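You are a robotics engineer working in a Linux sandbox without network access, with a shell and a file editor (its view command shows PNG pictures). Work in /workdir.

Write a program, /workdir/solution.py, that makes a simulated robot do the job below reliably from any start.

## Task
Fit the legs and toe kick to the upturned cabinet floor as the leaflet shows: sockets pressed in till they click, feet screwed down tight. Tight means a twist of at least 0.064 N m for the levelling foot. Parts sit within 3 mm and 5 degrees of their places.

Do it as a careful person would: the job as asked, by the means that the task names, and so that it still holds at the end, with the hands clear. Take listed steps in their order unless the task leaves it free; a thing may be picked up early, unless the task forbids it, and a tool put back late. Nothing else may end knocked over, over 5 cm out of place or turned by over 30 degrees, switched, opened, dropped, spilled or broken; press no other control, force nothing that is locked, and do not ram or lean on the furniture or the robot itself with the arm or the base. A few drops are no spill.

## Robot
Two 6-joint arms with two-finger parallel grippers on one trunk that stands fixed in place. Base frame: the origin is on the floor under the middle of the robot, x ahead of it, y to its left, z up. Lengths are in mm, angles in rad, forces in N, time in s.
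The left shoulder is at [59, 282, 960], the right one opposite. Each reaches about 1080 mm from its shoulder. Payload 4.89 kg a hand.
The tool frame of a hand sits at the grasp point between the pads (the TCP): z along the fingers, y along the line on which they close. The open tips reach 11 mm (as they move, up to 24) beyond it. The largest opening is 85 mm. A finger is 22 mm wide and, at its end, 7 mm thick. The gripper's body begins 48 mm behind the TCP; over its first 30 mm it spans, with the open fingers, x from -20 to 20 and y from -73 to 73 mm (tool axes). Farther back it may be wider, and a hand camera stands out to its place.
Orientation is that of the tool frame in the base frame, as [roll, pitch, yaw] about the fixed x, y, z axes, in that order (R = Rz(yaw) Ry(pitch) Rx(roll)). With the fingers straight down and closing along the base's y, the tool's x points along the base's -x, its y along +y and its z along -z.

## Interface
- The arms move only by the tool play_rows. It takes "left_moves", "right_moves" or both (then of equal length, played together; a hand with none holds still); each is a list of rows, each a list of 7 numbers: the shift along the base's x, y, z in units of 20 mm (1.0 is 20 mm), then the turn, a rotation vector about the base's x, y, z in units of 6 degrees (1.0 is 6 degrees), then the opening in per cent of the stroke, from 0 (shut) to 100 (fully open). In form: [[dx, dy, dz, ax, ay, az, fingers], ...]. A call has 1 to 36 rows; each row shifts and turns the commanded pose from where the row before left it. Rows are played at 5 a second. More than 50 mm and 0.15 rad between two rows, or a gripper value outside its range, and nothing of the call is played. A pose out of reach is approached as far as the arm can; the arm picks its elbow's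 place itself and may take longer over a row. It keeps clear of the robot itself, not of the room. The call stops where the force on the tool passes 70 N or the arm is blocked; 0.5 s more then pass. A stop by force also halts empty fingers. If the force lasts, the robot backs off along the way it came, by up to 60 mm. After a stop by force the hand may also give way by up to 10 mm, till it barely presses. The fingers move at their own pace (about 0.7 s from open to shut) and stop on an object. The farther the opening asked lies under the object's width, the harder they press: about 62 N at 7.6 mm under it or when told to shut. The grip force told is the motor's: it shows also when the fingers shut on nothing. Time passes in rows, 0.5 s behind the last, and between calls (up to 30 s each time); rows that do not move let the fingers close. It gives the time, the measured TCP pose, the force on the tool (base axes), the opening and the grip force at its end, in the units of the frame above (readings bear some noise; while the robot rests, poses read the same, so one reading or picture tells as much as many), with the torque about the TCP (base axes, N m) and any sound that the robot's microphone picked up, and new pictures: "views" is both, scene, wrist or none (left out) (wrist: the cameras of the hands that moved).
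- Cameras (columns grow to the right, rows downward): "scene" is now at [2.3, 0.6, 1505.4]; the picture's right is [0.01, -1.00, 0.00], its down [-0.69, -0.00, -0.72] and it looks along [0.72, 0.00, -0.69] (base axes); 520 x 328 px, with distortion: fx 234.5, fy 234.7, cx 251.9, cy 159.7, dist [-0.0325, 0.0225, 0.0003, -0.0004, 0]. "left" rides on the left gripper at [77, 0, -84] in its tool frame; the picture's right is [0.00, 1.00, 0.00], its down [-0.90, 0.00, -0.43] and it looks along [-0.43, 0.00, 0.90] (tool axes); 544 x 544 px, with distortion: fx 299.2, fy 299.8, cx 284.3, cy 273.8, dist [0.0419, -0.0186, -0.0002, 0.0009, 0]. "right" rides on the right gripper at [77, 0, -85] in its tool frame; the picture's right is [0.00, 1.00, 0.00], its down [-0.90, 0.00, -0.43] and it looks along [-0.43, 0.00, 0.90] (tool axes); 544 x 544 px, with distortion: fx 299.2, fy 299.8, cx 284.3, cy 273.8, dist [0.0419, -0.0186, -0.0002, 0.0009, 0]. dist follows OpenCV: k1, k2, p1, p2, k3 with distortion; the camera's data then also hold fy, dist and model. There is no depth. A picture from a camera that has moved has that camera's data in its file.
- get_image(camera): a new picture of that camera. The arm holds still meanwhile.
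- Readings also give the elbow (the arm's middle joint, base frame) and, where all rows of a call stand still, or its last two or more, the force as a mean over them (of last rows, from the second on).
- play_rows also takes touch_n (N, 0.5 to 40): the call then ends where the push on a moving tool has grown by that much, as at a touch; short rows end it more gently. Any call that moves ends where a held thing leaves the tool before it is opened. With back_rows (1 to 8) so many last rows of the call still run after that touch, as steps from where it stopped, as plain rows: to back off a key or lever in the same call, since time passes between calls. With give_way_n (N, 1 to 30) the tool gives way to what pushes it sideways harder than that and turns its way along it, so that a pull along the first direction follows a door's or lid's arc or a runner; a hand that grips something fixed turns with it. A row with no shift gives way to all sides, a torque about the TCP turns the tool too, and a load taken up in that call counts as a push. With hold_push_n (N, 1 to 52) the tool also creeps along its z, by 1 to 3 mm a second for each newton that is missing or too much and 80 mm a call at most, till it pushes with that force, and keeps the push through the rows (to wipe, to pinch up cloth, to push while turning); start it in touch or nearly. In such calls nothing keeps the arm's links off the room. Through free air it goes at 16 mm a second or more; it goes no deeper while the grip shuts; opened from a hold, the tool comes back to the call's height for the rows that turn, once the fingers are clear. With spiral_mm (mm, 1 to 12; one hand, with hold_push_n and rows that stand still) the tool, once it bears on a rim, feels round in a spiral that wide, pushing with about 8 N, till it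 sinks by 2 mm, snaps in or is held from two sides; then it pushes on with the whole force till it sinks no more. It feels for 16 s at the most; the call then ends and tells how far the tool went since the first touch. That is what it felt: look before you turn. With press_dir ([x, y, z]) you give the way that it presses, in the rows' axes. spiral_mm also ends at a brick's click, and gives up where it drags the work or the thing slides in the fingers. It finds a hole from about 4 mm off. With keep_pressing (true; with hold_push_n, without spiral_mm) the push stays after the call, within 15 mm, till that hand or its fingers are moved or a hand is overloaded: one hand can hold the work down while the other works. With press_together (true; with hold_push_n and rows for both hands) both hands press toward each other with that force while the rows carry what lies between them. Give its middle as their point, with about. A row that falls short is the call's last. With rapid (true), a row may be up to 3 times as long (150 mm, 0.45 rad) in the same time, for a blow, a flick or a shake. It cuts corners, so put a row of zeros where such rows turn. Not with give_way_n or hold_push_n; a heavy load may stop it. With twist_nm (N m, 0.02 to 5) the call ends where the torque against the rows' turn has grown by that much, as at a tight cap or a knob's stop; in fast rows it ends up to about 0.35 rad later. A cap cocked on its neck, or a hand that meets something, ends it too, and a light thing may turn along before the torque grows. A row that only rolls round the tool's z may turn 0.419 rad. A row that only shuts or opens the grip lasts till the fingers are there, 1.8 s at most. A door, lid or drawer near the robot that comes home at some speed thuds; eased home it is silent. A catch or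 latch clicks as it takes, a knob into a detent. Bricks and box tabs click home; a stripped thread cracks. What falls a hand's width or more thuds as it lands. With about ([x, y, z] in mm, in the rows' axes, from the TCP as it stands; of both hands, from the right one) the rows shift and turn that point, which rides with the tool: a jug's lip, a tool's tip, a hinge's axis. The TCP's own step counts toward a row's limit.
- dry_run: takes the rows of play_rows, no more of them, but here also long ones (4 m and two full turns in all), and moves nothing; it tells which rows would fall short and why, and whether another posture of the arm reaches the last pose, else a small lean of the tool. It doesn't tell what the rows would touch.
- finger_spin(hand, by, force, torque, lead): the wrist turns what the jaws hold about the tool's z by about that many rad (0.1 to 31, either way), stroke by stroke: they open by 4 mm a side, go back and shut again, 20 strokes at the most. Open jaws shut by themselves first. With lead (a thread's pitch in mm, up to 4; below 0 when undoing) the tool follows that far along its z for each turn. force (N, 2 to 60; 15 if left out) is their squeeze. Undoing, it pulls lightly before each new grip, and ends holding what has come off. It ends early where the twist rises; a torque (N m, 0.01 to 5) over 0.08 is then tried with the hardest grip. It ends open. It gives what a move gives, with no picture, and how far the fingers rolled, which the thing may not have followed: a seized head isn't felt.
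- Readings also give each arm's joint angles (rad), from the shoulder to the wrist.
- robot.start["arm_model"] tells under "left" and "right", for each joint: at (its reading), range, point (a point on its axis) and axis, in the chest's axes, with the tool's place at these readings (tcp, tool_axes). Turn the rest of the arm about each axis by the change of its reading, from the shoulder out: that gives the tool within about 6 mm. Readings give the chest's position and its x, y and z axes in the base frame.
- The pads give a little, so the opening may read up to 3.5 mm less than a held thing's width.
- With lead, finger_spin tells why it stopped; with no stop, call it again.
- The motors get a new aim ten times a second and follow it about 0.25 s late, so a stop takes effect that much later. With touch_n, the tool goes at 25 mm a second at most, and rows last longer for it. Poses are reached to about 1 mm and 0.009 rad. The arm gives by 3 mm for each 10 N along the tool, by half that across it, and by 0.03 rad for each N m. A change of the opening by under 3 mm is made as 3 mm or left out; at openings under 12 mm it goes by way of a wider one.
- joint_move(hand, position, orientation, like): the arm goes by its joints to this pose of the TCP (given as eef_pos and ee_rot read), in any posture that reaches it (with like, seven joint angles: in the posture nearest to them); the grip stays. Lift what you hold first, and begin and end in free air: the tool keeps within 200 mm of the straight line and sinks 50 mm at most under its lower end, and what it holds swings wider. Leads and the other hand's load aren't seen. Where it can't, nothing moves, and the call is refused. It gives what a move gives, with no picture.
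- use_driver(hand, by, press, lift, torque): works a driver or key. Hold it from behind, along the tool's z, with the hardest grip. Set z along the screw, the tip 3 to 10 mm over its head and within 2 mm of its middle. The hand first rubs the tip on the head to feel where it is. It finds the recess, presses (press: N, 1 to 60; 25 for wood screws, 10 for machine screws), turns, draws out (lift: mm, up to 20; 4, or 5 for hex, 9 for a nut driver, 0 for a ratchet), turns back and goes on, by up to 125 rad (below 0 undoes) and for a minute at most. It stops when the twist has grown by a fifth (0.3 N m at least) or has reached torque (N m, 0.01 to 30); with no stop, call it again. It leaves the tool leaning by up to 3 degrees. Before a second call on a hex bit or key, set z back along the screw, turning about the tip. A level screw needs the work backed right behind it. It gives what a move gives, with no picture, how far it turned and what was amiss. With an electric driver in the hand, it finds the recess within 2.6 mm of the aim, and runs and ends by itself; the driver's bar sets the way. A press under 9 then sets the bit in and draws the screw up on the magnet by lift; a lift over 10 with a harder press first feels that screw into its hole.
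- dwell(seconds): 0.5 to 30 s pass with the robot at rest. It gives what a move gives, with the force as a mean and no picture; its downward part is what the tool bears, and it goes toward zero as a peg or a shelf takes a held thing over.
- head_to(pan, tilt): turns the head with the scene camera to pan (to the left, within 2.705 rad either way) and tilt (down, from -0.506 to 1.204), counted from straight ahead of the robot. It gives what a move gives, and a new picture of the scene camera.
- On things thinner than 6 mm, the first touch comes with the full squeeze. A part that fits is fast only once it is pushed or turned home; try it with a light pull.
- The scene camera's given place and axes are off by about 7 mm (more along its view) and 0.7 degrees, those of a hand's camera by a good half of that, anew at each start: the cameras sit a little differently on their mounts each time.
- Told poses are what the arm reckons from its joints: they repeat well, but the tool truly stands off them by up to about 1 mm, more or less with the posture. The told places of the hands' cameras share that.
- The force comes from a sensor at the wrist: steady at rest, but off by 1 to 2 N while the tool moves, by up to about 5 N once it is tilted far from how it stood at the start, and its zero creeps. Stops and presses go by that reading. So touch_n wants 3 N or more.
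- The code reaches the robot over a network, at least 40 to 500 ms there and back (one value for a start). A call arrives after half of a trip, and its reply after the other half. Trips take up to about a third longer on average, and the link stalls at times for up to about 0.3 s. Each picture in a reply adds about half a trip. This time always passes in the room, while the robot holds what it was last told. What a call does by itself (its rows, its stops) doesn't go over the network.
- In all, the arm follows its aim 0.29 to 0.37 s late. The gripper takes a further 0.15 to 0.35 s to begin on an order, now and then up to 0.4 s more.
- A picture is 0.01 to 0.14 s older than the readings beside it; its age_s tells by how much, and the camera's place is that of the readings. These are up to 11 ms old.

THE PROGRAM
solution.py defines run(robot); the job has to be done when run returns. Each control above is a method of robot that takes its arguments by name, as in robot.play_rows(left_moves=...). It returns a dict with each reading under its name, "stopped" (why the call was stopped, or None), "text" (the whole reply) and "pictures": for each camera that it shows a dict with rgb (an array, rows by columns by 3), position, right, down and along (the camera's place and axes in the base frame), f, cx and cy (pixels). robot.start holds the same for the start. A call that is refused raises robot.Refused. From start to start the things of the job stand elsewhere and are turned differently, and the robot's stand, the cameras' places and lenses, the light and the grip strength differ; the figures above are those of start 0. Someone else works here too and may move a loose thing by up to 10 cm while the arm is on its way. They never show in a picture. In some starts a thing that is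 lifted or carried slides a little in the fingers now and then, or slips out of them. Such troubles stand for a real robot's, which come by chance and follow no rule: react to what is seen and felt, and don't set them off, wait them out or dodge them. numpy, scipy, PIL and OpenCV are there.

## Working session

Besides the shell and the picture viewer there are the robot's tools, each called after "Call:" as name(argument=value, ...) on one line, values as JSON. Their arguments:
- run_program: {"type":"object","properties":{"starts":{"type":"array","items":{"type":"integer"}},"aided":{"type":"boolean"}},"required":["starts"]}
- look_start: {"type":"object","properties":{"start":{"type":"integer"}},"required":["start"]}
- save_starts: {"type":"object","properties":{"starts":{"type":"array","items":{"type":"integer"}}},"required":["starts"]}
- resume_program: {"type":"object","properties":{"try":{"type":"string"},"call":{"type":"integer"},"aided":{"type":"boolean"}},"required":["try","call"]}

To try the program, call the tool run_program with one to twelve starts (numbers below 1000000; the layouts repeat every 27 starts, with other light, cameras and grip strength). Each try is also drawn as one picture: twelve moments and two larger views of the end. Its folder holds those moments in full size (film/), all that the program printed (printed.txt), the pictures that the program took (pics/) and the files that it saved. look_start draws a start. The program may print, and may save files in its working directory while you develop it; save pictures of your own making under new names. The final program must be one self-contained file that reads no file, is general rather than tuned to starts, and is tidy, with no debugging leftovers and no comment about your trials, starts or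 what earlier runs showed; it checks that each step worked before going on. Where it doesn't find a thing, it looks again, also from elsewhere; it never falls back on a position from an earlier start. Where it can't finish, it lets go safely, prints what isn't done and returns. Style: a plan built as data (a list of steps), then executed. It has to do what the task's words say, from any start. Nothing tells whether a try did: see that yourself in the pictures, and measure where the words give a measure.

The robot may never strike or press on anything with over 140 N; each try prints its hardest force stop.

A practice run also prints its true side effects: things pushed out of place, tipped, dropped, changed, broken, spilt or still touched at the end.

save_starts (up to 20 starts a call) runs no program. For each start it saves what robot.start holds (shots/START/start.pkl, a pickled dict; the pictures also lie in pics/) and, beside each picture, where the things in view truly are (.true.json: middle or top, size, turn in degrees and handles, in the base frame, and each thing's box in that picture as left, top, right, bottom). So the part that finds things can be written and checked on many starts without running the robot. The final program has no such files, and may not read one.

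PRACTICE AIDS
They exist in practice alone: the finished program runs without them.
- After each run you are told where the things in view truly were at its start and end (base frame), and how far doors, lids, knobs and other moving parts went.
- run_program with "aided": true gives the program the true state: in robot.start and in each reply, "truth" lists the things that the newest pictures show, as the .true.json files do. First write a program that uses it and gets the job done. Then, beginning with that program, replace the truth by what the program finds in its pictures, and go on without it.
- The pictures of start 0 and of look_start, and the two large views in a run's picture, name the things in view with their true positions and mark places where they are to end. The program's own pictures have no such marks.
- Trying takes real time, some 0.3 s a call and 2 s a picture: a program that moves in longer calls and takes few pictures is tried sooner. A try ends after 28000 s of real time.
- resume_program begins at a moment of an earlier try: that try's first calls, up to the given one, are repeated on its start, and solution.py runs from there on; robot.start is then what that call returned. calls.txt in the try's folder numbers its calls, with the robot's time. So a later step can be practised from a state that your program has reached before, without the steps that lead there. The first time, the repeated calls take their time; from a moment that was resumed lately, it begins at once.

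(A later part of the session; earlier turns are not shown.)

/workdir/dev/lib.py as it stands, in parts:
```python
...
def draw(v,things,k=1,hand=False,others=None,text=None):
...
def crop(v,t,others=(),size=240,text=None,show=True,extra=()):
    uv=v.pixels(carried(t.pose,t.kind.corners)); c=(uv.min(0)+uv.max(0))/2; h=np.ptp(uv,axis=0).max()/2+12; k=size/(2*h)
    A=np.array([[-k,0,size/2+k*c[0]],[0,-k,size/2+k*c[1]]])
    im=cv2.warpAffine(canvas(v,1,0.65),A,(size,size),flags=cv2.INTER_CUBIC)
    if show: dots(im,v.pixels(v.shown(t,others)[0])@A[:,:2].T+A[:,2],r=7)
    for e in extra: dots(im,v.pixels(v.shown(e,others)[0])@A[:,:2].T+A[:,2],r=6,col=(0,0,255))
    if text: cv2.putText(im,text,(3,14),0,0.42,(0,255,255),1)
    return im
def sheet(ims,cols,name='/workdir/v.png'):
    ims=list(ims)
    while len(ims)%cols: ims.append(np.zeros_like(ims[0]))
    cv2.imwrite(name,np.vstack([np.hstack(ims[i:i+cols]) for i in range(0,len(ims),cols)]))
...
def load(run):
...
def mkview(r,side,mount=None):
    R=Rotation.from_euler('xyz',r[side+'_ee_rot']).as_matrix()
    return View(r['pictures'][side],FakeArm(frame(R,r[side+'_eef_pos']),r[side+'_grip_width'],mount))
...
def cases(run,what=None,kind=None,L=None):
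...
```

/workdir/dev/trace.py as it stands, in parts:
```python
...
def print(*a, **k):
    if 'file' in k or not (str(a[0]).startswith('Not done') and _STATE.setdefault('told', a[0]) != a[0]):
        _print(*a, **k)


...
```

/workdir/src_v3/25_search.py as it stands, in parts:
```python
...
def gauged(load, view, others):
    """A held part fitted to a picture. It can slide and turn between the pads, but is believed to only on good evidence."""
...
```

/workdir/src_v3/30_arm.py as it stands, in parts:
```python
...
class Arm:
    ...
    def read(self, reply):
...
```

```bash
cd /workdir && f(){ sed -n "/^\[$2 /,/^\[$3 /p" runs/016_start$1/trace.txt | sed "s/, 'press_dir': \[0, 0, -1\]//" | cut -c1-190; echo; }; f 55 81 92; f 67 0 9; f 70 54 90; f 78 90 104
```

```text
[81 255]   gauge [0.1 0.  0.2] [ 0.   0.2 -0.2] merit 0.65
[81 255]   track [ 1.  -0.1 -0.3] [ 0. -0.  0.] merit 0.75 n 70
[82 258]   lined up lean 10 part (-20.0 105.0 -0.0 y180.0 t0.0)
[83 260]   lower short 8.6 F [0.  0.2 0.3] stopped in row 6 (le 
[84 263]     play 0 {'hold_push_n': 22} z 805.5 F [-5.4  1.7 21.8] Tz -0.04 w 36.0  
[85 264]     play 0 {'hold_push_n': 42} z 800.3 F [-3.9  0.3  5. ] Tz -0.05 w 36.0 stopped in row 4 (left hand): the force on the tool passed i snap
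[86 265]   insert True [ 0.4  0.1 -0.5] [ 0.1  0.  -0.1]
[88 269]   track [-0.   0.1  0. ] [ 0.   0.  -0.1] merit 0.89 n 68
[88 269]   behold socket [ 0.5  0.3 -0.7] [-0.  -0.  -0.3] merit 0.60 local (-19.5 105.3 -0.7 y179.7 t0.0)
[88 269]   accepted
[88 269] == put in the rear left leg
[88 269]   pick right leg (937.6 -219.8 750.9 y-18.9 t0.6) lean 31 w 32.0 cost 3.2 
[90 280]   behold leg [-1.4  1.3 -0.1] [ 0.2  0.6 -2. ] merit 0.76 local (160.9 -248.4 -17.1 y-20.8 t0.0)
[95 290]   lifted w 31.7
[96 295]   gauge [ 0.5  0.6 -1. ] [ 0.5  0.1 -2.4] merit 0.64
[96 295]   track [-1.6  0.2 -0.2] [-0.   0.  -0.4] merit 0.81 n 47
[97 298]   lined up lean 30 part (94.8 104.7 10.5 y0.0 t0.0)
[98 301]   lower short 0.4 F [-0.4 -0.3  1.7] stopped in row 12 (r 
[98 301]   insert True [-0.  -0.1  0.4] [ 0.2 -0.2  0.1]
[100 305]   track [ 0.2 -0.5 -0.1] [0.  0.  0.1] merit 0.79 n 59
[100 305]   behold leg [0.2 0.2 0.6] [-0.  -0.  -0.5] merit 0.82 local (95.0 105.0 11.1 y-0.5 t0.1)
[100 305]   accepted
[100 305] == put in the rear right leg
[100 305]   pick right leg (905.0 -387.5 750.9 y-2.8 t0.3) lean 10 w 32.0 cost 1.1 
[101 311]   behold leg [0.  0.8 0. ] [ 0.3  0.1 -0.3] merit 0.81 local (133.5 -415.8 -16.3 y-2.7 t0.1)
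[106 321]   lifted w 32.0
[107 325]   gauge [-0.2 -0.4 -1.2] [0.3 0.  0. ] merit 0.69
[107 325]   track [0.6 0.9 0.5] [-0.  -0.  -0.1] merit 0.85 n 51
[108 328]   lined up lean 10 part (95.1 -105.0 10.5 y-0.0 t0.0)
[109 331]   lower short 0.2 F [ 0.5 -0.2  0.8] stopped in row 12 (r 
[109 331]   insert True [-0.2 -0.4  0.2] [ 0.1 -0.3 -0.2]
[111 334]   track [ 0.4 -1.1 -0.3] [0.  0.  0.2] merit 0.81 n 67
[111 334]   behold leg [-0.5  0.5  0.5] [-0.  -0.  -2.6] merit 0.84 local (94.6 -104.5 11.0 y-2.6 t0.0)
[111 334]   accepted
[111 334] == put in the front left leg
[111 334]   pick right leg (829.5 -291.4 750.4 y9.1 t0.6) lean 11 w 32.0 cost 1.3 
[112 341]   behold leg [-0.5  1.1  0. ] [ 0.4  0.5 -5.2] merit 0.84 local (55.4 -319.7 -17.1 y4.3 t0.0)
[117 351]   lifted w 31.7
[118 356]   gauge [-0.2 -0.7 -1. ] [ 0.   0.  -4.4] merit 0.69
[118 356]   track [-1.6  0.3 -0.2] [ 0.  0. -0.] merit 0.82 n 60
[119 360]   lined up lean 10 part (-20.0 104.7 10.5 y60.0 t0.0)
[120 362]   lower short 15.1 F [-0.3  0.1  0.4] stopped in row 7 (ri 
[121 364]     play 0 {'hold_push_n': 10} z 840.3 F [-2.5 -2.   9.7] Tz -0.03 w 31.7  
[123 367]   insert True [ 0.7 -0.4  0.4] [ 0.2  0.  -0.1]
[125 370]   track [ 0.  -0.6  0.2] [-0.  -0.  -0.1] merit 0.88 n 94
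[125 370]   behold leg [ 0.2 -0.   0.5] [-0.1  0.   0.9] merit 0.86 local (-19.8 104.7 11.0 y60.9 t0.1)
[125 370]   accepted
[125 370] == put in the front right leg
[125 370]   pick right leg (834.2 -349.3 750.3 y-23.1 t0.5) lean 1 w 32.0 cost 0.8 
[126 377]   behold leg [-0.   0.5  0. ] [ 0.5  0.1 -2.5] merit 0.80 local (63.3 -377.8 -17.0 y-25.2 t0.1)
[131 388]   lifted w 32.0
[132 391]   gauge [ 0.1 -0.5 -0.5] [ 0.1 -0.  -0.7] merit 0.73
[132 391]   track [1.2 0.1 0.1] [-0. -0. -0.] merit 0.79 n 49
[133 394]   lined up lean 0 part (-20.0 -105.2 10.5 y0.0 t0.0)
[134 397]   lower short 0.3 F [-0.3 -0.3  0.2] stopped in row 12 (r 
[134 397]   insert True [ 0.5 -0.2  0.3] [-0.2 -0.  -0.2]
[136 400]   track [-0.1 -0.6  0.2] [-0. -0. -0.] merit 0.89 n 96
[136 400]   behold leg [-0.1  0.1  1. ] [0.  0.  0.7] merit 0.87 local (-20.1 -105.1 11.5 y0.7 t0.0)
[136 400]   accepted
[136 400] == slide on the front right clip
[136 400]   pick left clip (945.6 322.0 749.5 y-16.2 t0.1) lean 10 w 42.0 cost 2.5 
[138 410]   behold clip [-0.3 -0.1  0. ] [ 0.1 -0.1 -0.1] merit 0.90 local (168.1 294.5 -18.6 y-15.9 t0.0)
[143 420]   lifted w 40.3
[144 425]   gauge [0.4 0.5 0.8] [-0.2 -0.2 -0.2] merit 0.83
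[144 425]   track [-0.   1.3  0.1] [0.  0.  0.4] merit 0.85 n 50
[145 428]   lined up lean 10 part (-19.5 -105.1 30.0 y0.0 t0.0)
[146 434]   lower short 0.6 F [0.3 0.3 0.7] stopped in row 28 (l 
[146 434]   insert True [ 0.4 -0.4  0.6] [ 0.1 -0.1 -0.2]
[148 437]   track [-0.2  0.2 -0.2] [-0.  0. -0.] merit 0.88 n 78
[148 437]   behold clip [ 0.5 -0.8  0.4] [ 0.  -0.  -0.2] merit 0.82 local (-19.0 -105.9 30.4 y-0.2 t0.0)
[148 437]   accepted
[148 437] == slide on the front left clip
[148 437]   pick left clip (848.9 252.2 750.2 y156.6 t0.3) lean 0 w 42.0 cost 2.7 
[149 445]   behold clip [0.9 0.5 0. ] [-0.1  0.2 -0.1] merit 0.89 local (74.9 222.4 -17.7 y156.5 t0.0)
[154 454]   lifted w 41.9
[155 462]   gauge [-0.   0.7 -0.5] [ 0.1 -0.2  0.8] merit 0.61
[155 462]   track [ 0.8 -0.3  0.2] [ 0.  -0.   0.1] merit 0.85 n 75
[156 465]   lined up lean 0 part (-19.9 105.0 30.0 y-0.0 t0.0)
[157 471]   lower short -0.6 F [0.2 0.5 0.7] stopped in row 27 (l 
[157 471]   insert True [ 0.2 -0.7 -0.6] [-0.3  0.2 -0.1]
[159 474]   track [-0.4 -0.1 -0. ] [ 0.  -0.  -0.1] merit 0.91 n 118
[159 474]   behold clip [-0.2 -0.8 -0.3] [-0.  0. -5.] merit 0.86 local (-20.1 104.2 29.7 y-5.0 t0.0)
[159 474]   accepted
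[159 474] == set on the rear left foot
[159 474]   pick left foot (737.1 -176.3 750.1 y2.3 t0.7) lean 9 w 49.5 cost 1.2 
[160 481]   behold foot [ 0.7  0.3 -0. ] [-0.7  0.1  2. ] merit 0.72 local (-37.0 -206.0 -18.0 y4.4 t0.0)
[165 491]   lifted w 49.2
[166 495]   gauge [ 0.1  0.2 -0.3] [-0.   0.2  2.7] merit 0.74
[166 495]   track [ 0.5 -0.1 -0.1] [ 0.  -0.   0.1] merit 0.87 n 57
[167 497]   lined up lean 10 part (95.2 104.9 89.0 y0.0 t0.0)
[168 500]   lower short -0.5 F [ 0.2 -0.4  0.9] stopped in row 8 (le 
[168 500]   insert True [ 0.4 -0.4 -0.5] [-0.1 -0.2 -0.1]
[170 503]   track [ 0.1  0.  -0. ] [-0.   0.  -0.1] merit 0.85 n 150
[170 503]   behold foot [-0.1 -0.1  0.3] [ 0. -0.  1.] merit 0.79 local (95.1 104.8 89.3 y1.0 t0.0)
[170 503]   accepted
[170 503] == set on the rear right foot
[170 503]   pick right foot (735.6 -383.9 749.5 y1.9 t0.4) lean 10 w 49.5 cost 1.1 
[172 512]   behold foot [ 0.7  0.  -0. ] [ 0.  -0.4  0.7] merit 0.78 local (-39.2 -413.8 -18.8 y2.7 t0.0)
[177 522]   lifted w 49.5
[178 526]   gauge [-0.4 -0.8 -0.2] [-0.1  0.   0.1] merit 0.77
[178 526]   track [-0.4  0.9  0.2] [ 0.  -0.  -0.4] merit 0.75 n 44
[179 528]   lined up lean 10 part (94.9 -104.8 89.0 y0.0 t0.0)
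[180 530]   lower short -1.0 F [ 0.3 -0.7  1. ] stopped in row 8 (ri 
[180 530]   insert True [ 0.5 -0.  -1. ] [-0.1  0.  -0. ]
[182 534]   track [ 0.4 -1.6 -0.4] [0.1 0.  0.2] merit 0.71 n 69
[182 534]   behold foot [-0.2  0.2 -0.5] [-0.  -0.   0.1] merit 0.72 local (94.7 -104.6 88.5 y0.1 t0.0)
[182 534]   accepted
[182 534] == set on the front left foot
[182 534]   pick right foot (651.9 -291.6 749.2 y-2.1 t1.3) lean 11 w 49.5 cost 1.1 
[183 538]   behold foot [-0.4 -0.3 -0. ] [-0.6  1.2 -0.3] merit 0.78 local (-123.0 -321.6 -18.4 y-2.2 t0.0)
[188 548]   lifted w 49.5
[189 553]   gauge [-0.6 -0.8  0.6] [-0.1  0.   2.3] merit 0.79
[189 553]   track [-1.7  0.7 -0.1] [ 0.  -0.  -0.1] merit 0.84 n 70
[190 556]   lined up lean 10 part (-19.9 104.6 89.0 y0.0 t0.0)
[191 558]   lower short -0.3 F [-0.3  0.2  1. ] stopped in row 8 (ri 
[191 558]   insert True [ 0.1 -0.2 -0.3] [-0.1 -0.1 -0. ]
[193 561]   track [-0.1 -0.   0.1] [-0.  0. -0.] merit 0.88 n 141
[193 561]   behold foot [ 0.4 -0.2 -0.2] [-0.   0.   1.7] merit 0.75 local (-19.6 104.4 88.8 y1.7 t0.0)
[193 561]   accepted
[193 561] == set on the front right foot
[193 561]   pick right foot (944.6 -288.7 750.8 y-2.7 t0.6) lean 9 w 49.5 cost 1.1 
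[194 567]   behold foot [-0.3  0.6 -0. ] [-0.1 -0.6  0.1] merit 0.72 local (172.5 -316.8 -16.9 y-2.2 t0.0)
[199 577]   lifted w 48.8
[200 581]   gauge [ 0.5 -0.8 -1.1] [ 0.2 -0.1  1. ] merit 0.73
[200 581]   track [ 1.2 -0.1  0.3] [-0.  -0.  -0.1] merit 0.87 n 64
[201 583]   lined up lean 10 part (-19.6 -105.6 89.0 y-0.0 t0.0)
[202 585]   lower short -0.4 F [-0.2 -0.1  1.2] stopped in row 8 (ri 
[202 585]   insert True [-0.1  0.1 -0.4] [-0.2  0.1  0.2]
[204 588]   track [-0.  -0.4 -0.1] [ 0. -0. -0.] merit 0.88 n 129
[204 588]   behold foot [ 0.3  0.3 -0.5] [-0.   0.   0.4] merit 0.73 local (-19.3 -105.3 88.5 y0.4 t0.0)
[204 588]   accepted
[204 588] == screw down the front right foot
[204 588]   strokes right lean 0 span 5.6 entry 5.6
[205 596]   behold foot [ 1.4 -0.1 -0. ] [-0.   0.   1.5] merit 0.76 local (-18.6 -105.1 89.0 y1.5 t0.0)
[209 607]     play 14 {'twist_nm': 0.3} z 896.9 F [-0.6 -0.2  1.8] Tz 0.02 w 49.2  
[211 616]     play 14 {'twist_nm': 0.3} z 894.3 F [0.1 2.3 2.2] Tz 0.01 w 48.8  
[213 626]     play 14 {'twist_nm': 0.3} z 891.7 F [-0.1  0.5  2.2] Tz 0.00 w 49.5  
[215 634]     play 5 {'twist_nm': 0.3} z 891.2 F [-0.2  1.3  2.3] Tz 0.07 w 49.5  
[217 640]     play 1 {'twist_nm': 0.3} z 890.3 F [-0.8  0.  -0.4] Tz 0.09 w 49.5  
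[218 641]     play 1 {'twist_nm': 0.3} z 890.2 F [-0.4  0.4 -0.6] Tz 0.08 w 49.5  
[219 643]     play 1 {'twist_nm': 0.3} z 890.2 F [-0.1 -0.3 -0.4] Tz 0.11 w 49.5  
[220 644]     play 1 {'twist_nm': 0.3} z 890.2 F [-0.6 -0.4 -0.7] Tz 0.11 w 49.5  
[221 646]     play 1 {'twist_nm': 0.3} z 890.1 F [-0.4 -0.3 -0.4] Tz 0.12 w 49.5  
[222 648]     play 1 {'twist_nm': 0.3} z 890.1 F [-0.9  0.2 -0.3] Tz 0.24 w 49.5  
[224 652]   track [ 0.2 -0.8 -0.4] [-0.  0.  0.] merit 0.73 n 121
[224 652]   behold foot [ 0.5  0.8 -0. ] [ 0. -0.  1.] merit 0.75 local (-19.6 -104.2 80.0 y1.0 t0.0)
[224 652] == screw down the rear right foot
[224 652]   strokes right lean 5 span 4.1 entry 3.2
[225 657]   behold foot [ 0.4  0.7 -0. ] [ 0.  -0.   1.8] merit 0.72 local (95.4 -104.3 89.0 y1.8 t0.0)
[229 669]     play 24 {'twist_nm': 0.3} z 897.9 F [0.8 2.2 3.8] Tz 0.02 w 49.5  
[231 686]     play 30 {'twist_nm': 0.3} z 894.5 F [2.3 0.5 1.2] Tz 0.02 w 49.2  
[233 701]     play 30 {'twist_nm': 0.3} z 893.0 F [-1.8 -2.3  2.5] Tz 0.03 w 49.5  
[235 717]     play 30 {'twist_nm': 0.3} z 891.0 F [-2.9  0.   2.1] Tz 0.02 w 49.5  
[237 732]     play 23 {'twist_nm': 0.3} z 889.9 F [-3.1 -2.7  2.4] Tz 0.11 w 49.2  
[239 742]     play 1 {'twist_nm': 0.3} z 889.5 F [-0.4 -2.1 -0.6] Tz 0.09 w 49.5  
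[240 743]     play 1 {'twist_nm': 0.3} z 889.5 F [-0.9 -1.5 -1. ] Tz 0.10 w 49.5  
[241 745]     play 1 {'twist_nm': 0.3} z 889.4 F [-1.  -1.7 -1.1] Tz 0.09 w 49.5  
[242 746]     play 1 {'twist_nm': 0.3} z 889.4 F [-0.8 -1.9 -0.8] Tz 0.17 w 49.5 stopped in row 3 (right hand): the torque grew by the amount 
[244 750]   track [ 0.1 -0.4  0.3] [ 0.   0.  -0.4] merit 0.83 n 177
[244 750]   behold foot [ 0.1  0.7 -0. ] [ 0. -0.  1.] merit 0.76 local (95.1 -104.3 80.0 y1.0 t0.0)
[244 750] == screw down the front left foot
[244 750]   strokes left lean 0 span 5.5 entry 5.5
[246 763]   behold foot [-0.4  0.9  0. ] [ 0.  -0.   1.3] merit 0.79 local (-20.4 105.9 89.0 y1.3 t0.0)
[250 773]     play 14 {'twist_nm': 0.3} z 897.2 F [-0.4  1.9  2.7] Tz 0.03 w 48.8  
[252 782]     play 14 {'twist_nm': 0.3} z 894.0 F [-0.3  0.2  1. ] Tz 0.00 w 48.8  
[254 791]     play 14 {'twist_nm': 0.3} z 892.0 F [-1.1 -1.   3.5] Tz 0.01 w 48.8  
[256 798]     play 6 {'twist_nm': 0.3} z 890.6 F [-1.7 -1.5  3. ] Tz 0.09 w 48.8  
[258 805]     play 1 {'twist_nm': 0.3} z 890.6 F [ 0.4 -1.  -0.2] Tz 0.07 w 49.5  
[259 806]     play 1 {'twist_nm': 0.3} z 890.6 F [ 0.5 -1.4 -0.1] Tz 0.09 w 49.5  
[260 808]     play 1 {'twist_nm': 0.3} z 890.6 F [ 0.7 -0.5  0.2] Tz 0.10 w 49.5  
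[261 809]     play 1 {'twist_nm': 0.3} z 890.5 F [-0.1 -0.9  0.6] Tz 0.12 w 49.5  
[262 811]     play 1 {'twist_nm': 0.3} z 890.5 F [ 0.3 -0.8 -0.3] Tz 0.11 w 49.5  
[263 812]     play 1 {'twist_nm': 0.3} z 890.5 F [ 0.5 -0.3  0.3] Tz 0.23 w 49.5  
[265 816]   track [0.1 0.7 0.2] [ 0.  -0.   0.6] merit 0.79 n 72
[265 816]   behold foot [ 0.8  1.  -0. ] [-0.  -0.   0.1] merit 0.80 local (-19.2 106.0 80.0 y0.1 t0.0)
[265 816] == screw down the rear left foot
[265 816]   strokes left lean 0 span 5.6 entry 5.6
[266 820]   behold foot [ 0.7  0.  -0. ] [-0.  -0.   0.2] merit 0.76 local (95.7 105.0 89.0 y0.2 t0.0)
[270 830]     play 14 {'twist_nm': 0.3} z 897.5 F [-1.8 -0.9  3.3] Tz 0.02 w 49.5  
[272 840]     play 14 {'twist_nm': 0.3} z 894.0 F [0.1 0.4 0.1] Tz 0.02 w 49.2  
[274 849]     play 14 {'twist_nm': 0.3} z 891.8 F [-1.1 -0.5  2.2] Tz 0.02 w 49.2  
[276 857]     play 5 {'twist_nm': 0.3} z 891.2 F [-1.1 -2.7 -0.1] Tz 0.10 w 49.5  
[278 862]     play 1 {'twist_nm': 0.3} z 891.1 F [ 0.8 -0.5  0.4] Tz 0.08 w 49.5  
[279 864]     play 1 {'twist_nm': 0.3} z 891.0 F [ 0.3 -0.5  0. ] Tz 0.11 w 49.5  
[280 866]     play 1 {'twist_nm': 0.3} z 891.0 F [ 0.2 -1.1 -0.2] Tz 0.10 w 49.5  
[281 867]     play 1 {'twist_nm': 0.3} z 891.0 F [ 0.4 -0.8  0. ] Tz 0.11 w 49.5  
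[282 868]     play 1 {'twist_nm': 0.3} z 890.9 F [-1.1 -0.3  0.2] Tz 0.17 w 49.5 stopped in row 3 (left hand): the torque grew by the amount  
[284 872]   track [-0.  -0.  -0.1] [-0.   0.  -0.1] merit 0.67 n 136
[284 872]   behold foot [0.4 1.  0. ] [ 0. -0. -0.] merit 0.79 local (95.4 106.0 80.0 y-0.0 t0.0)
[284 872] == straighten the front right clip
[286 882]   track [-0.7 -0.8 -0.2] [ 0.  -0.1 -0.4] merit 0.84 n 106
[286 882]   behold clip [ 0.5 -0.5  0. ] [ 0.   0.  -0.1] merit 0.82 local (-19.5 -105.5 30.0 y-0.3 t0.0)
[286 882] == straighten the front left clip
[288 891]   track [0.4 0.6 0.3] [0.  0.  0.4] merit 0.85 n 90
[288 891]   behold clip [ 0.3 -0.1  0.2] [-0. -0.  0.] merit 0.88 local (-19.7 104.9 30.2 y-4.9 t0.0)
[288 891]   nudge [0. 0. 0.] [-0.  -0.   4.9]
[289 893]   behold clip [ 0.1  0.4 -0. ] [-0.   0.   0.1] merit 0.84 local (-19.6 105.3 30.2 y-4.8 t0.0)
[296 908]   track [ 0.1 -0.1 -0.1] [ 0.  0. -0.] merit 0.90 n 113
[296 908]   behold clip [-0.2 -0.  -0. ] [-0.  -0.  -1.4] merit 0.86 local (-19.8 105.2 30.2 y-1.3 t0.0)
[296 908] == slide the toe kick down on the tongues
[296 908]   pick left toe kick (775.0 434.8 750.3 y-90.0 t0.4) lean 0 w 16.0 cost 1.0 
[297 911]   behold toe kick [1.  0.6 0. ] [ 0.4 -0.1  0. ] merit 0.88 local (-2.2 406.8 -17.9 y-89.5 t0.0)
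[298 913]   behold toe kick [-0.4  0.3 -0. ] [-0. -0.  0.] merit 0.83 local (-2.6 407.1 -17.9 y-89.5 t0.0)
[303 923]   lifted w 15.8
[304 927]   gauge [ 0.2 -0.1 -0.8] [-0.   0.4 -0. ] merit 0.78
[304 927]   track [ 0.3  0.6 -0.2] [-0. -0. -0.] merit 0.70 n 26
[305 929]   lined up lean 0 part (-64.0 0.0 0.5 y-0.0 t0.0)
[306 934]   lower short -0.5 F [-0.4 -0.5  0.6]  
[308 939]   lower short -0.4 F [-0.6 -0.5  1.7] stopped in row 14 (l 
[308 939]   insert True [ 0.3 -0.6 -0.4] [-0.2  0.  -0.1]
[311 947]   track [-0.7 -0.3  0.2] [ 0. -0. -0.] merit 0.90 n 165
[311 947]   behold toe kick [ 1.3  0.1 -0.1] [0.  0.  0.1] merit 0.89 local (-62.7 0.1 0.4 y0.1 t0.0)
[311 947]   accepted
[311 947] == centre the toe kick
[312 949]   track [0.1 0.2 0. ] [0. 0. 0.] merit 0.90 n 165
[312 949]   behold toe kick [1.3 0.1 0. ] [-0.   0.   0.1] merit 0.89 local (-62.7 0.2 0.5 y0.1 t0.0)

[0 0] == find the panel with the right camera
[5 22]   RECOVER the panel is not in sight
[9 41]   panel (823.9 -20.9 768.0 y0.1 t0.0) mount [ 4.8 -3.2 11.2] [0.2 0.1 0.1]


[90 269]     play 0 {'hold_push_n': 22} z 806.8 F [-5.1  3.  21.9] Tz -0.10 w 38.8  
[91 271]     play 0 {'hold_push_n': 42} z 805.9 F [-10.9   7.1  41.6] Tz 0.20 w 38.8  
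[92 274]     play 0 {'hold_push_n': 52} z 805.8 F [-13.3   7.9  51.5] Tz 0.22 w 38.8  
[94 276]   insert False [-0.3 -0.1  8.6] [ 0.1 -0.2 -0.3]
[97 281]   gauge [-0.2  0.8  1.1] [-0.1  0.2 -2.5] merit 0.58
[97 281]   track [ 0.2 -0.2 -0. ] [ 0.  0. -0.] merit 0.67 n 54
[98 284]   lined up lean 0 part (-20.0 105.0 0.0 y-0.0 t0.0)
[99 286]   lower short 10.1 F [ 0.5 -0.4  0.9] stopped in row 6 (le 
[100 289]     play 0 {'hold_push_n': 22} z 806.2 F [-5.5  2.2 21.7] Tz 0.02 w 38.8  
[101 292]     play 0 {'hold_push_n': 42} z 806.2 F [-10.9   4.5  42.4] Tz -0.05 w 38.8  
[102 294]     play 0 {'hold_push_n': 52} z 806.1 F [-11.1   5.6  52.2] Tz -0.04 w 38.8  
[105 304]     play 0 {'hold_push_n': 52, 'spiral_mm': 3} z 795.6 F [-2.7  1.4  3.1] Tz 0.00 w 38.8 stopped in row 10 (left hand): it sank and bears again, or i snap
[105 304]   insert True [-1.6 -0.4 -0.8] [0.5 0.9 2.7]
[107 308]   track [-1.5 -0.8  0.1] [-0.   0.   0.3] merit 0.74 n 152
[107 308]   behold socket [-0.   0.5 -0.2] [ 0.1 -0.   0. ] merit 0.69 local (-20.0 105.5 -0.2 y0.0 t0.1)
[107 308]   accepted
[107 308] == put in the rear left leg
[107 308]   pick right leg (739.2 -350.0 750.8 y19.3 t0.1) lean 20 w 32.0 cost 1.9 
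[109 318]   behold leg [-0.2  0.5  0. ] [ 0.1 -0.1 -1. ] merit 0.78 local (-40.1 -327.4 -17.7 y17.7 t0.1)
[114 328]   lifted w 32.0
[115 333]   gauge [-0.2  0.9 -0.2] [ 0.1 -0.1  5.4] merit 0.67
[115 333]   track [-3.6  0.6 -0.2] [ 0.1 -0.  -0.3] merit 0.87 n 58
[116 336]   lined up lean 20 part (95.2 104.9 10.5 y60.0 t0.0)
[117 339]   lower short 0.4 F [ 0.3 -0.2  0.9] stopped in row 12 (r 
[117 339]   insert True [0.4 0.3 0.4] [-0.2  0.2 -0.1]
[119 342]   track [ 0.4  0.7 -0.5] [-0.   0.  -0.1] merit 0.79 n 64
[119 342]   behold leg [-0.2 -0.3  0.5] [ 0.  -0.   6.9] merit 0.83 local (95.0 104.5 11.0 y66.9 t0.0)
[119 342]   accepted
[119 342] == put in the rear right leg
[119 342]   pick right leg (775.3 -413.0 750.8 y-7.0 t0.2) lean 0 w 32.0 cost 0.9 
[120 348]   behold leg [-0.   0.2  0.1] [ 0.2 -0.1  0. ] merit 0.79 local (1.4 -392.6 -16.6 y-7.2 t0.0)
[125 358]   lifted w 31.5
[126 363]   gauge [ 0.1  0.8 -2.3] [-0.   0.1 -2.7] merit 0.68
[126 363]   track [ 0.5 -0.4  0.2] [ 0.  -0.   0.2] merit 0.80 n 57
[127 367]   lined up lean 0 part (94.6 -104.7 10.5 y-0.0 t0.0)
[128 370]   lower short 0.7 F [-0.3  0.   1.3] stopped in row 12 (r 
[128 370]   insert True [0.6 0.1 0.7] [-0.   0.   0.4]
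[130 373]   track [-0.1  0.2  0. ] [-0. -0.  0.] merit 0.83 n 67
[130 373]   behold leg [ 0.1 -0.2  1.8] [-0.  -0.  -2.1] merit 0.87 local (94.7 -104.9 12.3 y-2.1 t0.0)
[130 373]   accepted
[130 373] == put in the front left leg
[130 373]   pick right leg (829.1 -339.2 750.5 y-1.7 t0.2) lean 0 w 32.0 cost 0.9 
[131 379]   behold leg [0.3 0.3 0. ] [ 0.1 -0.2  2.1] merit 0.79 local (54.3 -318.8 -17.2 y-0.0 t0.0)
[136 389]   lifted w 32.0
[137 393]   gauge [0.4 0.3 0.2] [-0.4  0.   0.8] merit 0.72
[137 393]   track [0.2 0.1 0.2] [-0.  0. -0.] merit 0.85 n 55
[138 396]   lined up lean 0 part (-20.0 105.2 10.5 y0.0 t0.0)
[139 399]   lower short 0.8 F [ 0.3 -0.1  1.2] stopped in row 12 (r 
[139 399]   insert True [ 0.1 -0.1  0.8] [-0.1  0.2 -0.3]
[141 402]   track [-0.6 -0.1  0.1] [ 0. -0. -0.] merit 0.91 n 103
[141 402]   behold leg [0.3 0.  0.3] [ 0.  -0.   0.5] merit 0.85 local (-19.7 105.2 10.8 y0.5 t0.0)
[141 402]   accepted
[141 402] == put in the front right leg
[141 402]   pick right leg (950.2 -301.6 755.5 y-5.3 t89.7) lean 10 w 32.0 cost 11.3 REST (-127.0 21.4 16.0 y150.0 t90.0)
[142 414]   behold leg [ 0.9 -0.1  1.3] [-1.1  1.5  0.4] merit 0.80 local (176.9 -282.4 -11.1 y-6.1 t91.4)
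[147 424]   lifted w 31.5
[148 429]   gauge [ 0.5  0.4 -0.1] [-1.2  0.4 -0.5] merit 0.66
[148 429]   track [ 0.   0.  -0.2] [-0.   0.  -0.1] merit 0.89 n 112
[149 432]   lined up lean 10 part (-127.0 21.4 16.0 y-50.0 t90.0)
[150 434]   lower short 0.3 F [-0.5  0.7  1.1] stopped in row 7 (ri 
[152 438]   track [0.1 0.  0.1] [ 0.  -0.1  0.1] merit 0.89 n 156
[152 438]   behold leg [-0.5 -0.7  0.6] [0.2 0.8 0.2] merit 0.75 local (-127.5 20.7 16.6 y-50.0 t90.8)
[152 438]   pick right leg (644.6 -0.7 784.5 y-49.5 t90.8) lean 41 w 32.0 cost 6.4 
[153 446]   behold leg [ 0.7 -0.6 -1. ] [-0.6 -1.1 -0. ] merit 0.73 local (-126.9 20.1 15.6 y-50.0 t89.5)
[158 456]   lifted w 31.2
[159 461]   gauge [-0.4  1.1 -0.7] [-0.1 -0.1  1.1] merit 0.71
[159 461]   track [-0.8 -0.4 -0.5] [0.  0.1 0.2] merit 0.72 n 67
[160 463]   lined up lean 50 part (-19.9 -104.9 10.5 y0.0 t0.0)
[161 466]   lower short 0.4 F [ 0.4 -0.1  1.4] stopped in row 12 (r 
[161 466]   insert True [ 0.5 -0.1  0.4] [ 0.3 -0.2  0.2]
[163 470]   track [-0.2 -0.1  0.1] [-0.   0.  -0.2] merit 0.68 n 123
[163 470]   behold leg [ 0.  -0.2  0.3] [-0.  -0.1  1.9] merit 0.78 local (-19.8 -105.1 10.8 y1.9 t0.1)
[163 470]   accepted
[163 470] == slide on the front right clip
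[163 470]   pick left clip (976.8 309.2 744.3 y-28.6 t11.5) lean 9 w 42.0 cost 2.6 
[165 480]   behold clip [ 0.5 -0.6  0. ] [ 0.1 -0.1  0.1] merit 0.90 local (208.6 327.8 -23.1 y-29.0 t11.3)
[170 489]   lifted w 40.8
[171 494]   gauge [ 0.  -0.4 -0.2] [ 0.2  0.2 -0.5] merit 0.87
[171 494]   track [ 3.2 -1.3  0.4] [-0.  -0.   0.1] merit 0.83 n 64
[172 496]   lined up lean 20 part (-19.0 -104.9 30.0 y0.0 t0.0)
[173 502]   lower short -0.0 F [-0.2 -0.5  0.9] stopped in row 27 (l 
[173 502]   insert True [ 0.2  0.6 -0. ] [-0.1 -0.2  0.1]
[175 506]   track [-0.3 -0.1 -0.1] [ 0.  -0.   0.1] merit 0.79 n 93
[175 506]   behold clip [0.2 0.4 0.1] [ 0.  -0.   0.2] merit 0.84 local (-18.8 -104.5 30.1 y0.2 t0.0)
[175 506]   accepted
[175 506] == slide on the front left clip
[175 506]   pick left clip (875.6 222.3 749.3 y151.5 t0.3) lean 10 w 42.0 cost 3.0 
[176 512]   behold clip [ 0.  -0.3  0. ] [-0.1  0.3 -0.3] merit 0.90 local (104.3 243.0 -18.4 y150.5 t0.0)
[181 522]   lifted w 42.0
[182 529]   gauge [ 1.  -0.5 -0. ] [-0.1  0.2 -0.6] merit 0.87
[182 529]   track [1.2 0.2 0.2] [ 0.   0.  -0.1] merit 0.89 n 89
[183 532]   lined up lean 10 part (-20.1 105.2 30.0 y-0.0 t0.0)
[184 538]   lower short -0.8 F [ 0.  -0.2  0.4] stopped in row 27 (l 
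[184 538]   insert True [-0.3 -0.2 -0.8] [ 0.1 -0.  -0.1]
[186 541]   track [-0.3  0.2  0. ] [-0.  -0.  -0.1] merit 0.91 n 91
[186 541]   behold clip [ 0.3 -0.8  0.1] [ 0.   0.  -6.3] merit 0.85 local (-19.8 104.4 30.1 y-6.3 t0.0)
[186 541]   accepted
[186 541] == set on the rear left foot
[186 541]   pick left foot (608.8 -239.0 750.5 y0.6 t0.2) lean 10 w 49.5 cost 1.1 
[187 547]   behold foot [ 2.6 -1.7  0. ] [-0.  -0.2  0.1] merit 0.81 local (-165.6 -217.2 -17.6 y0.2 t0.0)
[192 557]   lifted w 49.5
[193 562]   gauge [ 0.1 -0.   0.2] [-0.1  0.   0.1] merit 0.72
[193 562]   track [ 0.1 -0.7 -0.2] [0.  0.  0.1] merit 0.87 n 74
[194 564]   lined up lean 10 part (95.5 104.8 89.0 y0.0 t0.0)
[195 566]   lower short 0.1 F [-0.3  0.1  0.8] stopped in row 8 (le 
[195 566]   insert True [0.6 0.2 0.1] [-0.  -0.   0.2]
[197 569]   track [0.4 0.9 0. ] [-0.1  0.  -0.2] merit 0.74 n 94
[197 569]   behold foot [-0.5 -0.5 -0.4] [ 0.  -0.   3.6] merit 0.79 local (95.1 104.3 88.6 y3.6 t0.0)
[197 569]   accepted
[197 569] == set on the rear right foot
[197 569]   pick right foot (601.1 -351.2 750.7 y1.0 t0.3) lean 0 w 49.5 cost 0.9 
[199 578]   behold foot [ 0.1  0.4 -0. ] [ 0.2  0.3 -0.7] merit 0.76 local (-176.8 -327.6 -17.4 y-0.2 t0.0)
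[204 588]   lifted w 49.2
[205 592]   gauge [ 0.1  0.8 -0.4] [ 0.1  0.1 -1.1] merit 0.72
[205 592]   track [-2.6  1.1 -0.1] [ 0. -0.  0.] merit 0.83 n 61
[206 594]   lined up lean 0 part (95.0 -104.7 89.0 y0.0 t0.0)
[207 596]   lower short 0.1 F [0.1 1.5 0.4] stopped in row 8 (ri 
[207 596]   insert True [0.5 0.1 0.1] [-0.2 -0.1 -0.2]
[209 600]   track [-0.2  0.   0.1] [-0.   0.   0.1] merit 0.85 n 69
[209 600]   behold foot [ 0.5 -0.2  0.3] [-0.  -0.   2.1] merit 0.75 local (95.5 -104.9 89.3 y2.1 t0.0)
[209 600]   accepted
[209 600] == set on the front left foot
[209 600]   pick right foot (647.1 -429.0 750.0 y-0.4 t0.1) lean 0 w 49.5 cost 0.9 
[210 605]   behold foot [ 0.4  0.2 -0. ] [ 0.1 -0.1 -0.9] merit 0.76 local (-128.9 -407.1 -17.8 y-1.8 t0.0)
[215 615]   lifted w 48.8
[216 620]   gauge [0.  1.  0.2] [-0.   0.   2.2] merit 0.71
[216 620]   track [-0.2  0.   0. ] [ 0.   0.  -0.2] merit 0.87 n 75
[217 622]   lined up lean 0 part (-19.6 105.3 89.0 y-0.0 t0.0)
[218 624]   lower short 3.4 F [0.3 0.1 1.5] stopped in row 7 (ri 
[219 626]     play 0 {'hold_push_n': 10} z 903.2 F [-0.9 -0.6 11.2] Tz 0.01 w 48.8  
[220 628]   insert False [-0.1  0.4  3.6] [ 0.  -0.1 -0.2]
[223 632]   gauge [-0.4 -0.1 -4.3] [ 0.   0.2 -1.5] merit 0.70
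[223 632]   track [ 4.3 -3.3  0. ] [-0. -0. -0.] merit 0.39 n 110
[225 638]   track [-0.3 -0.6 -0.4] [-0.  0.  0.] merit 0.48 n 321
[225 638]   !! line_up Setback the panel has moved 
[225 638]   RECOVER the panel has moved
[226 642]   !! line_up Setback the right hand was stopped on its way 
[226 642]   RECOVER the right hand was stopped on its way
[227 643]     play 2 {} z 848.9 F [-0.9  0.1  5.3] Tz -0.03 w 50.5 stopped in row 3 (right hand): the force on the tool passed  
[227 643]   !! line_up Setback the right hand was stopped on its way 
[227 643]   RECOVER the right hand was stopped on its way
[228 645]   !! line_up Setback the right hand was stopped on its way 
[228 645]   RECOVER the right hand was stopped on its way
[229 647]   !! line_up Setback the right hand was stopped on its way 
[229 647]   RECOVER the right hand was stopped on its way
[230 649]   !! line_up Setback the right hand was stopped on its way 
[230 649]   RECOVER the right hand was stopped on its way
[231 651]   !! line_up Setback the right hand was stopped on its way 
[231 651]   RECOVER the right hand was stopped on its way
[231 651]   !! carry_out _Abort  Traceback (most recent call last):
  File "solution.py", line 1654, in new
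    out = old(*a, **k)
  File "solution.py", line 1187, in carry_out
    self.recover(setback)
    ~~~~~~~~~~~~^^^^^^^^^
  File "solution.py", line 1652, in new
    note = before(*a, **k) if before else None
           ~~~~~~^^^^^^^^^
  File "solution.py", line 1684, in _recovering
    raise _Abort
<run_path>._Abort
```

```bash
cd /workdir && cat > dev/tr.sh <<'E'
#!/bin/bash
# tr.sh RUN a b : trace lines of calls a..b
awk -v a=$2 -v b=$3 '/^\[/{n=substr($1,2)+0} n>=a&&n<=b' /workdir/runs/$1/trace.txt | sed "s/, 'press_dir': \[0, 0, -1\]//" | cut -c1-${4:-170} | head -60
E
chmod +x dev/tr.sh; dev/tr.sh 016_start70 52 90; cat dev/lib.py
```

```text
[53 188]   insert True [ 1.  -0.6 -0.7] [-0.7 -0.  -0.6]
[55 192]   track [ 1.1  0.6 -0. ] [ 0.   0.  -0.2] merit 0.77 n 168
[55 192]   behold socket [-1.  -0.5 -0.7] [ 0.  -0.  -0.5] merit 0.57 local (94.0 104.5 -0.7 y-0.5 t0.0)
[55 192]   accepted
[55 192] == press in the front right socket
[55 192]   pick left socket (822.6 275.9 759.4 y80.2 t4.5) lean 6 w 36.0 cost 1.7 
[56 197]   behold socket [-0.1  0.2 -0. ] [-0.   0.1  1. ] merit 0.64 local (-5.3 294.6 -8.2 y81.4 t4.6)
[61 207]   !! pick_up Setback the fingers did not close on the socket 
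[61 207]   RECOVER the fingers did not close on the socket
[61 207]   look_around [823. 276. 769.]
[65 217]   track [-0.1  0.   0.1] [-0.  -0.1  0. ] merit 0.83 n 565
[65 217]   loose toe kick (826.2 386.2 749.3 y-89.9 t0.3) 0.75; socket (711.1 300.6 759.5 y0.7 t1.1) 0.63; clip (974.5 294.3 748.9 y-179.2 t0.3) 0.79; clip (805.9 430.4 7
[65 217]   pick left socket (826.7 214.5 759.0 y79.3 t4.3) lean 6 w 36.0 cost 1.7 
[66 224]   behold socket [-0.3  0.1 -0. ] [-0.1  0.1  1.2] merit 0.64 local (-1.1 233.1 -8.6 y80.8 t4.5)
[71 234]   lifted w 38.9
[72 239]   gauge [ 0.9 -0.5 -0.7] [-2.6 -1.2  0.8] merit 0.55
[72 239]   track [-0.8  0.3  0.5] [0.  0.  0.2] merit 0.74 n 81
[73 243]   lined up lean 7 part (-20.0 -105.0 -0.0 y-0.0 t0.0)
[74 245]   lower short 7.7 F [-0.4 -0.5  0.9] stopped in row 6 (le 
[75 248]     play 0 {'hold_push_n': 22} z 809.3 F [-5.8  2.6 21.6] Tz 0.04 w 38.3  
[76 250]     play 0 {'hold_push_n': 42} z 809.3 F [-10.8   5.7  41.5] Tz 0.05 w 38.3  
[77 253]     play 0 {'hold_push_n': 52} z 809.2 F [-13.9   7.3  52.9] Tz 0.02 w 38.3  
[80 257]   insert False [-0.8 -0.7 10.9] [-0.  -0.1 -0. ]
[83 262]   gauge [-0.1  0.5 -1.6] [-0.1 -0.1 -0.7] merit 0.56
[83 262]   track [ 0.3  0.  -0. ] [ 0. -0.  0.] merit 0.76 n 71
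[84 265]   lined up lean 7 part (-20.0 -105.0 0.0 y-0.0 t0.0)
[85 267]   lower short 7.7 F [-0.7 -0.1  0.7] stopped in row 7 (le 
[86 270]     play 0 {'hold_push_n': 22} z 810.9 F [-4.9  4.6 22.6] Tz -0.05 w 36.0  
[87 273]     play 0 {'hold_push_n': 42} z 810.7 F [-7.4  5.2 40.4] Tz 0.00 w 36.0  
[88 276]     play 0 {'hold_push_n': 52} z 810.7 F [-9.7  6.5 51.8] Tz 0.03 w 36.0  
import pickle,sys,glob,time,os
for _f in sorted(glob.glob('/workdir/src/*.py')):
    exec(compile(open(_f).read(),_f,'exec'))
np.set_printoptions(suppress=True,precision=2,linewidth=200)
class FakeArm:
    def __init__(s,pose,width,mount=None): s.pose,s.width,s.mount=pose,width,np.eye(4) if mount is None else mount
def oldview(pic,mount=None):
    return View(pic,FakeArm(frame(pic['R'],pic['p']),pic.get('w') or 85,mount))
def canvas(v,k=1,gam=0.75):
    im=(255*(v.picture['rgb'][...,::-1]/255.)**gam).astype(np.uint8)
    return cv2.resize(im,None,fx=k,fy=k,interpolation=cv2.INTER_CUBIC)
def dots(im,uv,k=1,col=(0,255,0),r=6):
    for p in (uv+0.5)*k-0.5: cv2.circle(im,(int(p[0]*8),int(p[1]*8)),r,col,-1,cv2.LINE_AA,3)
def draw(v,things,k=1,hand=False,others=None,text=None):
    im=canvas(v,k)
    for t in things: dots(im,v.pixels(v.shown(t,things if others is None else others)[0]),k)
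    if hand:
        m=cv2.resize(v.silhouette([v.gripper]).astype(np.uint8),None,fx=k,fy=k,interpolation=cv2.INTER_NEAREST)
        cv2.drawContours(im,cv2.findContours(m,cv2.RETR_LIST,cv2.CHAIN_APPROX_NONE)[0],-1,(0,0,255),1)
    im=np.ascontiguousarray(im[::-1,::-1])
    if text: cv2.putText(im,text,(4,16),0,0.55,(0,255,255),2)
    return im
def crop(v,t,others=(),size=240,text=None,show=True,extra=()):
    uv=v.pixels(carried(t.pose,t.kind.corners)); c=(uv.min(0)+uv.max(0))/2; h=np.ptp(uv,axis=0).max()/2+12; k=size/(2*h)
    A=np.array([[-k,0,size/2+k*c[0]],[0,-k,size/2+k*c[1]]])
    im=cv2.warpAffine(canvas(v,1,0.65),A,(size,size),flags=cv2.INTER_CUBIC)
    if show: dots(im,v.pixels(v.shown(t,others)[0])@A[:,:2].T+A[:,2],r=7)
    for e in extra: dots(im,v.pixels(v.shown(e,others)[0])@A[:,:2].T+A[:,2],r=6,col=(0,0,255))
    if text: cv2.putText(im,text,(3,14),0,0.42,(0,255,255),1)
    return im
def sheet(ims,cols,name='/workdir/v.png'):
    ims=list(ims)
    while len(ims)%cols: ims.append(np.zeros_like(ims[0]))
    cv2.imwrite(name,np.vstack([np.hstack(ims[i:i+cols]) for i in range(0,len(ims),cols)]))
def desc(T): return '(%.1f %.1f %.1f | yaw %.1f tilt %.1f)'%(*T[:3,3],yaw_of(T)/DEG,angle_between(T[:3,2],Z)/DEG)
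def mdesc(m): return str(m[:3,3].round(2))+str((turn_between(np.eye(4),m)/DEG).round(2))
def load(run):
    d=run if os.path.isdir(run) else glob.glob(f'/workdir/runs/{run}')[0]
    out=[]
    with open(d+'/log.pkl','rb') as f:
        while True:
            try: n,a,r=pickle.load(f)
            except EOFError: break
            for p in r['pictures'].values(): p['rgb']=cv2.imdecode(p['rgb'],1)
            out.append((n,a,r))
    return out
def mkview(r,side,mount=None):
    R=Rotation.from_euler('xyz',r[side+'_ee_rot']).as_matrix()
    return View(r['pictures'][side],FakeArm(frame(R,r[side+'_eef_pos']),r[side+'_grip_width'],mount))
KN={'leg socket':SOCKET,'cabinet leg':LEG,'toe kick clip':CLIP,'levelling foot':FOOT,'toe kick board':BOARD,'cabinet floor panel':PANEL}
CEN={SOCKET:[0,0,10],LEG:[0,0,42.5],CLIP:[-7,0,17],FOOT:[0,0,18],BOARD:[4,0,51.5],PANEL:[0,0,-9]}
def truth_pose(t):
    k=KN[t['name']]; return shift(t['centre'])@turn(Z,(t['yaw']+90)*DEG)@shift(-np.array(CEN[k],float))
def survey_data(run):
    f=f'/tmp/sd_{run}.pkl'
    L=load(run); D={}; T={}
    for n,a,r in L:
        for t in r.get('truth') or []:
            if t['name'] in KN: T[(t['name'],tuple(t['centre']))]=t
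    C=pickle.load(open(f,'rb')) if os.path.exists(f) else {}
    for side in ('left','right'):
        R=[r for n,a,r in L[1:] if side in r['pictures']]
        if side not in C:
            V=[mkview(r,side) for r in R[:4]]; C[side]=calibrated(V,spot_panel(V[:1]))
        D[side]=[mkview(r,side,C[side][0]) for r in R],C[side][1],C[side][0]
        V=D[side][0]; w=wood_level(V[:4],Thing(PANEL,C[side][1]))
        for v in V: v.arm.wood=w
    pickle.dump(C,open(f,'wb'))
    return D,list(T.values())
STARTS=(1,2,4,5,6,8,11,12,13,14,17,20)
def calib_of(run):
    """mount, wood and panel per arm from a run of the real program (first attempt)"""
    L=load(run); out={}
    for side in ('right','left'):
        R=[r for n,a,r in L[1:] if side in r['pictures']][:4]
        V=[mkview(r,side) for r in R]; m,p=calibrated(V,spot_panel(V[:1])); out[side]=(m,wood_level(V,Thing(PANEL,p)),p)
    def view(i):
        r=L[i][2]; side=[s for s in ('left','right') if s in r['pictures']][0]
        v=mkview(r,side,out[side][0]); v.arm.wood=out[side][1]; return v
    return L,out,view
KK={k.name:k for k in (SOCKET,LEG,CLIP,FOOT,BOARD,LEAFLET,TABLE,PANEL)}
def cases(run,what=None,kind=None,L=None):
    L=L or load(run); out=[]
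    with open(f'/workdir/runs/{run}/cases.pkl','rb') as f:
        while True:
            try: c=pickle.load(f)
            except EOFError: break
            if what and c['what']!=what or kind and c['kind']!=kind: continue
            c['thing']=Thing(KK[c['kind']],c['pose']); c['others']=[Thing(KK[n],p) for n,p in c['others']]; c['run']=run
            r=L[c['n']][2]; c['reply']=r
            if c['side'] in r['pictures']: c['view']=mkview(r,c['side'],c['mount']); c['view'].arm.wood=c['wood']
            out.append(c)
    return out
```

```bash
cd /workdir && dev/tr.sh 016_start70 89 94; python - <<'E'
exec(open('/workdir/dev/lib.py').read())
ims=[]
for run,ns in (('016_start70',(72,83)),('016_start78',(87,97))):
    for c in cases(run,'gauge','socket'):
        if c['n'] in ns:
            g=gauged(c['thing'],c['view'],c['others'])
            ims.append(crop(c['view'],g,c['others'],480,text=f"{run[-2:]} {c['n']} {g.merit:.2f}"))
print(len(ims))
sheet(ims,2)
E
dev/tr.sh 016_start78 78 89
```

```text
[92 284]     play 0 {'hold_push_n': 52, 'spiral_mm': 3} z 800.6 F [-4.3  1.4  5.6] Tz 0.03 w 36.0 stopped in row 10 (left hand): it sank and bears again, or i snap
[93 286]   insert True [ 0.9 -2.1 -2.6] [0.4 0.6 0. ]
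4
[78 240]   insert True [ 0.9 -0.6 -0.4] [-0.1 -0.3  0.3]
[80 243]   track [0.4 0.3 0.1] [-0.   0.   0.1] merit 0.86 n 64
[80 243]   behold socket [-0.1 -0.3  0.4] [ 0.  -0.   0.1] merit 0.68 local (-20.1 -105.3 0.4 y0.1 t0.0)
[80 243]   accepted
[80 243] == press in the front left socket
[80 243]   pick left socket (751.4 299.5 759.7 y0.4 t0.7) lean 1 w 36.0 cost 1.4 
[81 248]   behold socket [-0.2  0.   0. ] [ 0.6 -0.5  0.2] merit 0.68 local (-22.8 319.7 -8.3 y0.3 t0.0)
[86 257]   lifted w 38.8
[87 261]   gauge [0.3 0.1 0.4] [0.  0.2 0.4] merit 0.64
[87 261]   track [ 1.  -0.6 -0. ] [-0.  -0.   0.1] merit 0.68 n 55
[88 264]   lined up lean 0 part (-20.0 105.0 0.0 y0.0 t0.0)
[89 266]   lower short 9.5 F [-0.2  0.2  1.6] stopped in row 6 (le 
```

View /workdir/v.png

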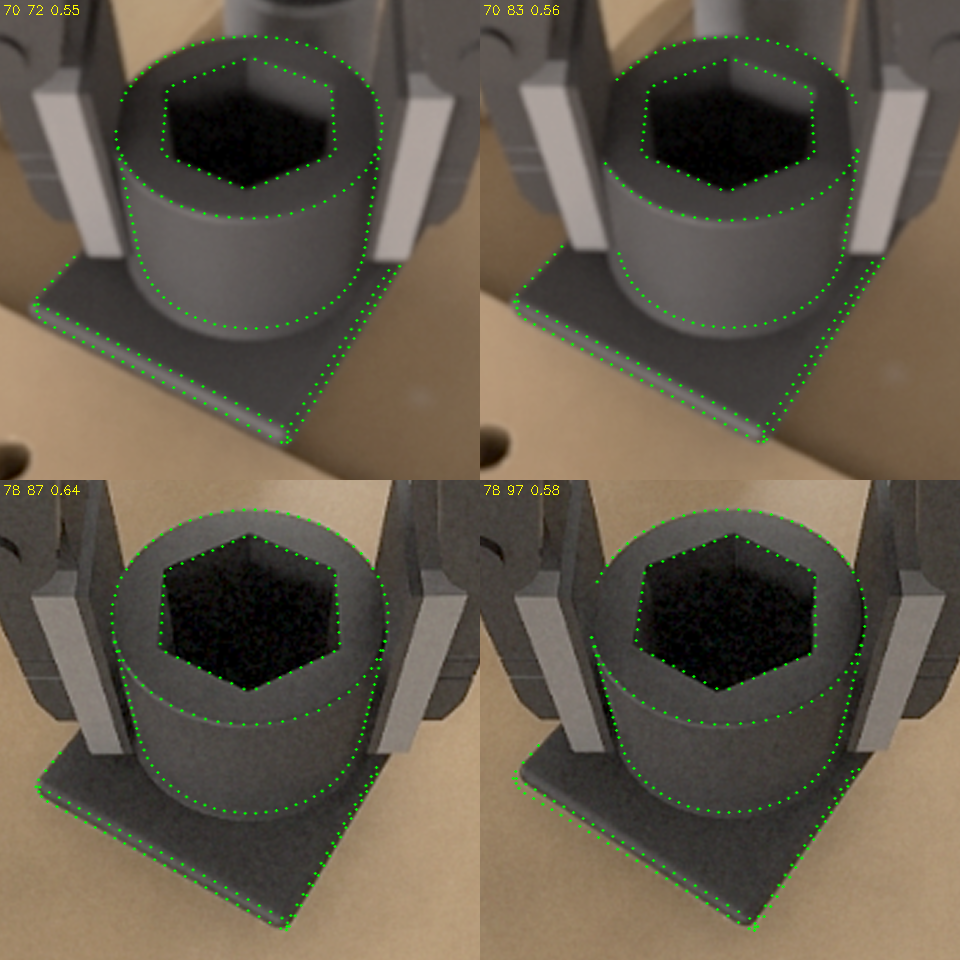

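```bash
cd /workdir && python - <<'E'
exec(open('/workdir/dev/lib.py').read())
L=load('016_start71')
ims=[]
for i in (309,311,313,315,358,360):
    r=L[i][2]
    s=list(r['pictures'])[0]
    ims.append(cv2.resize(draw(mkview(r,s),[],text=f'{i} {s} '+str(np.round(r[s+'_eef_pos']))),(480,480)))
sheet(ims,3)
E
```

```text
(no output)
```

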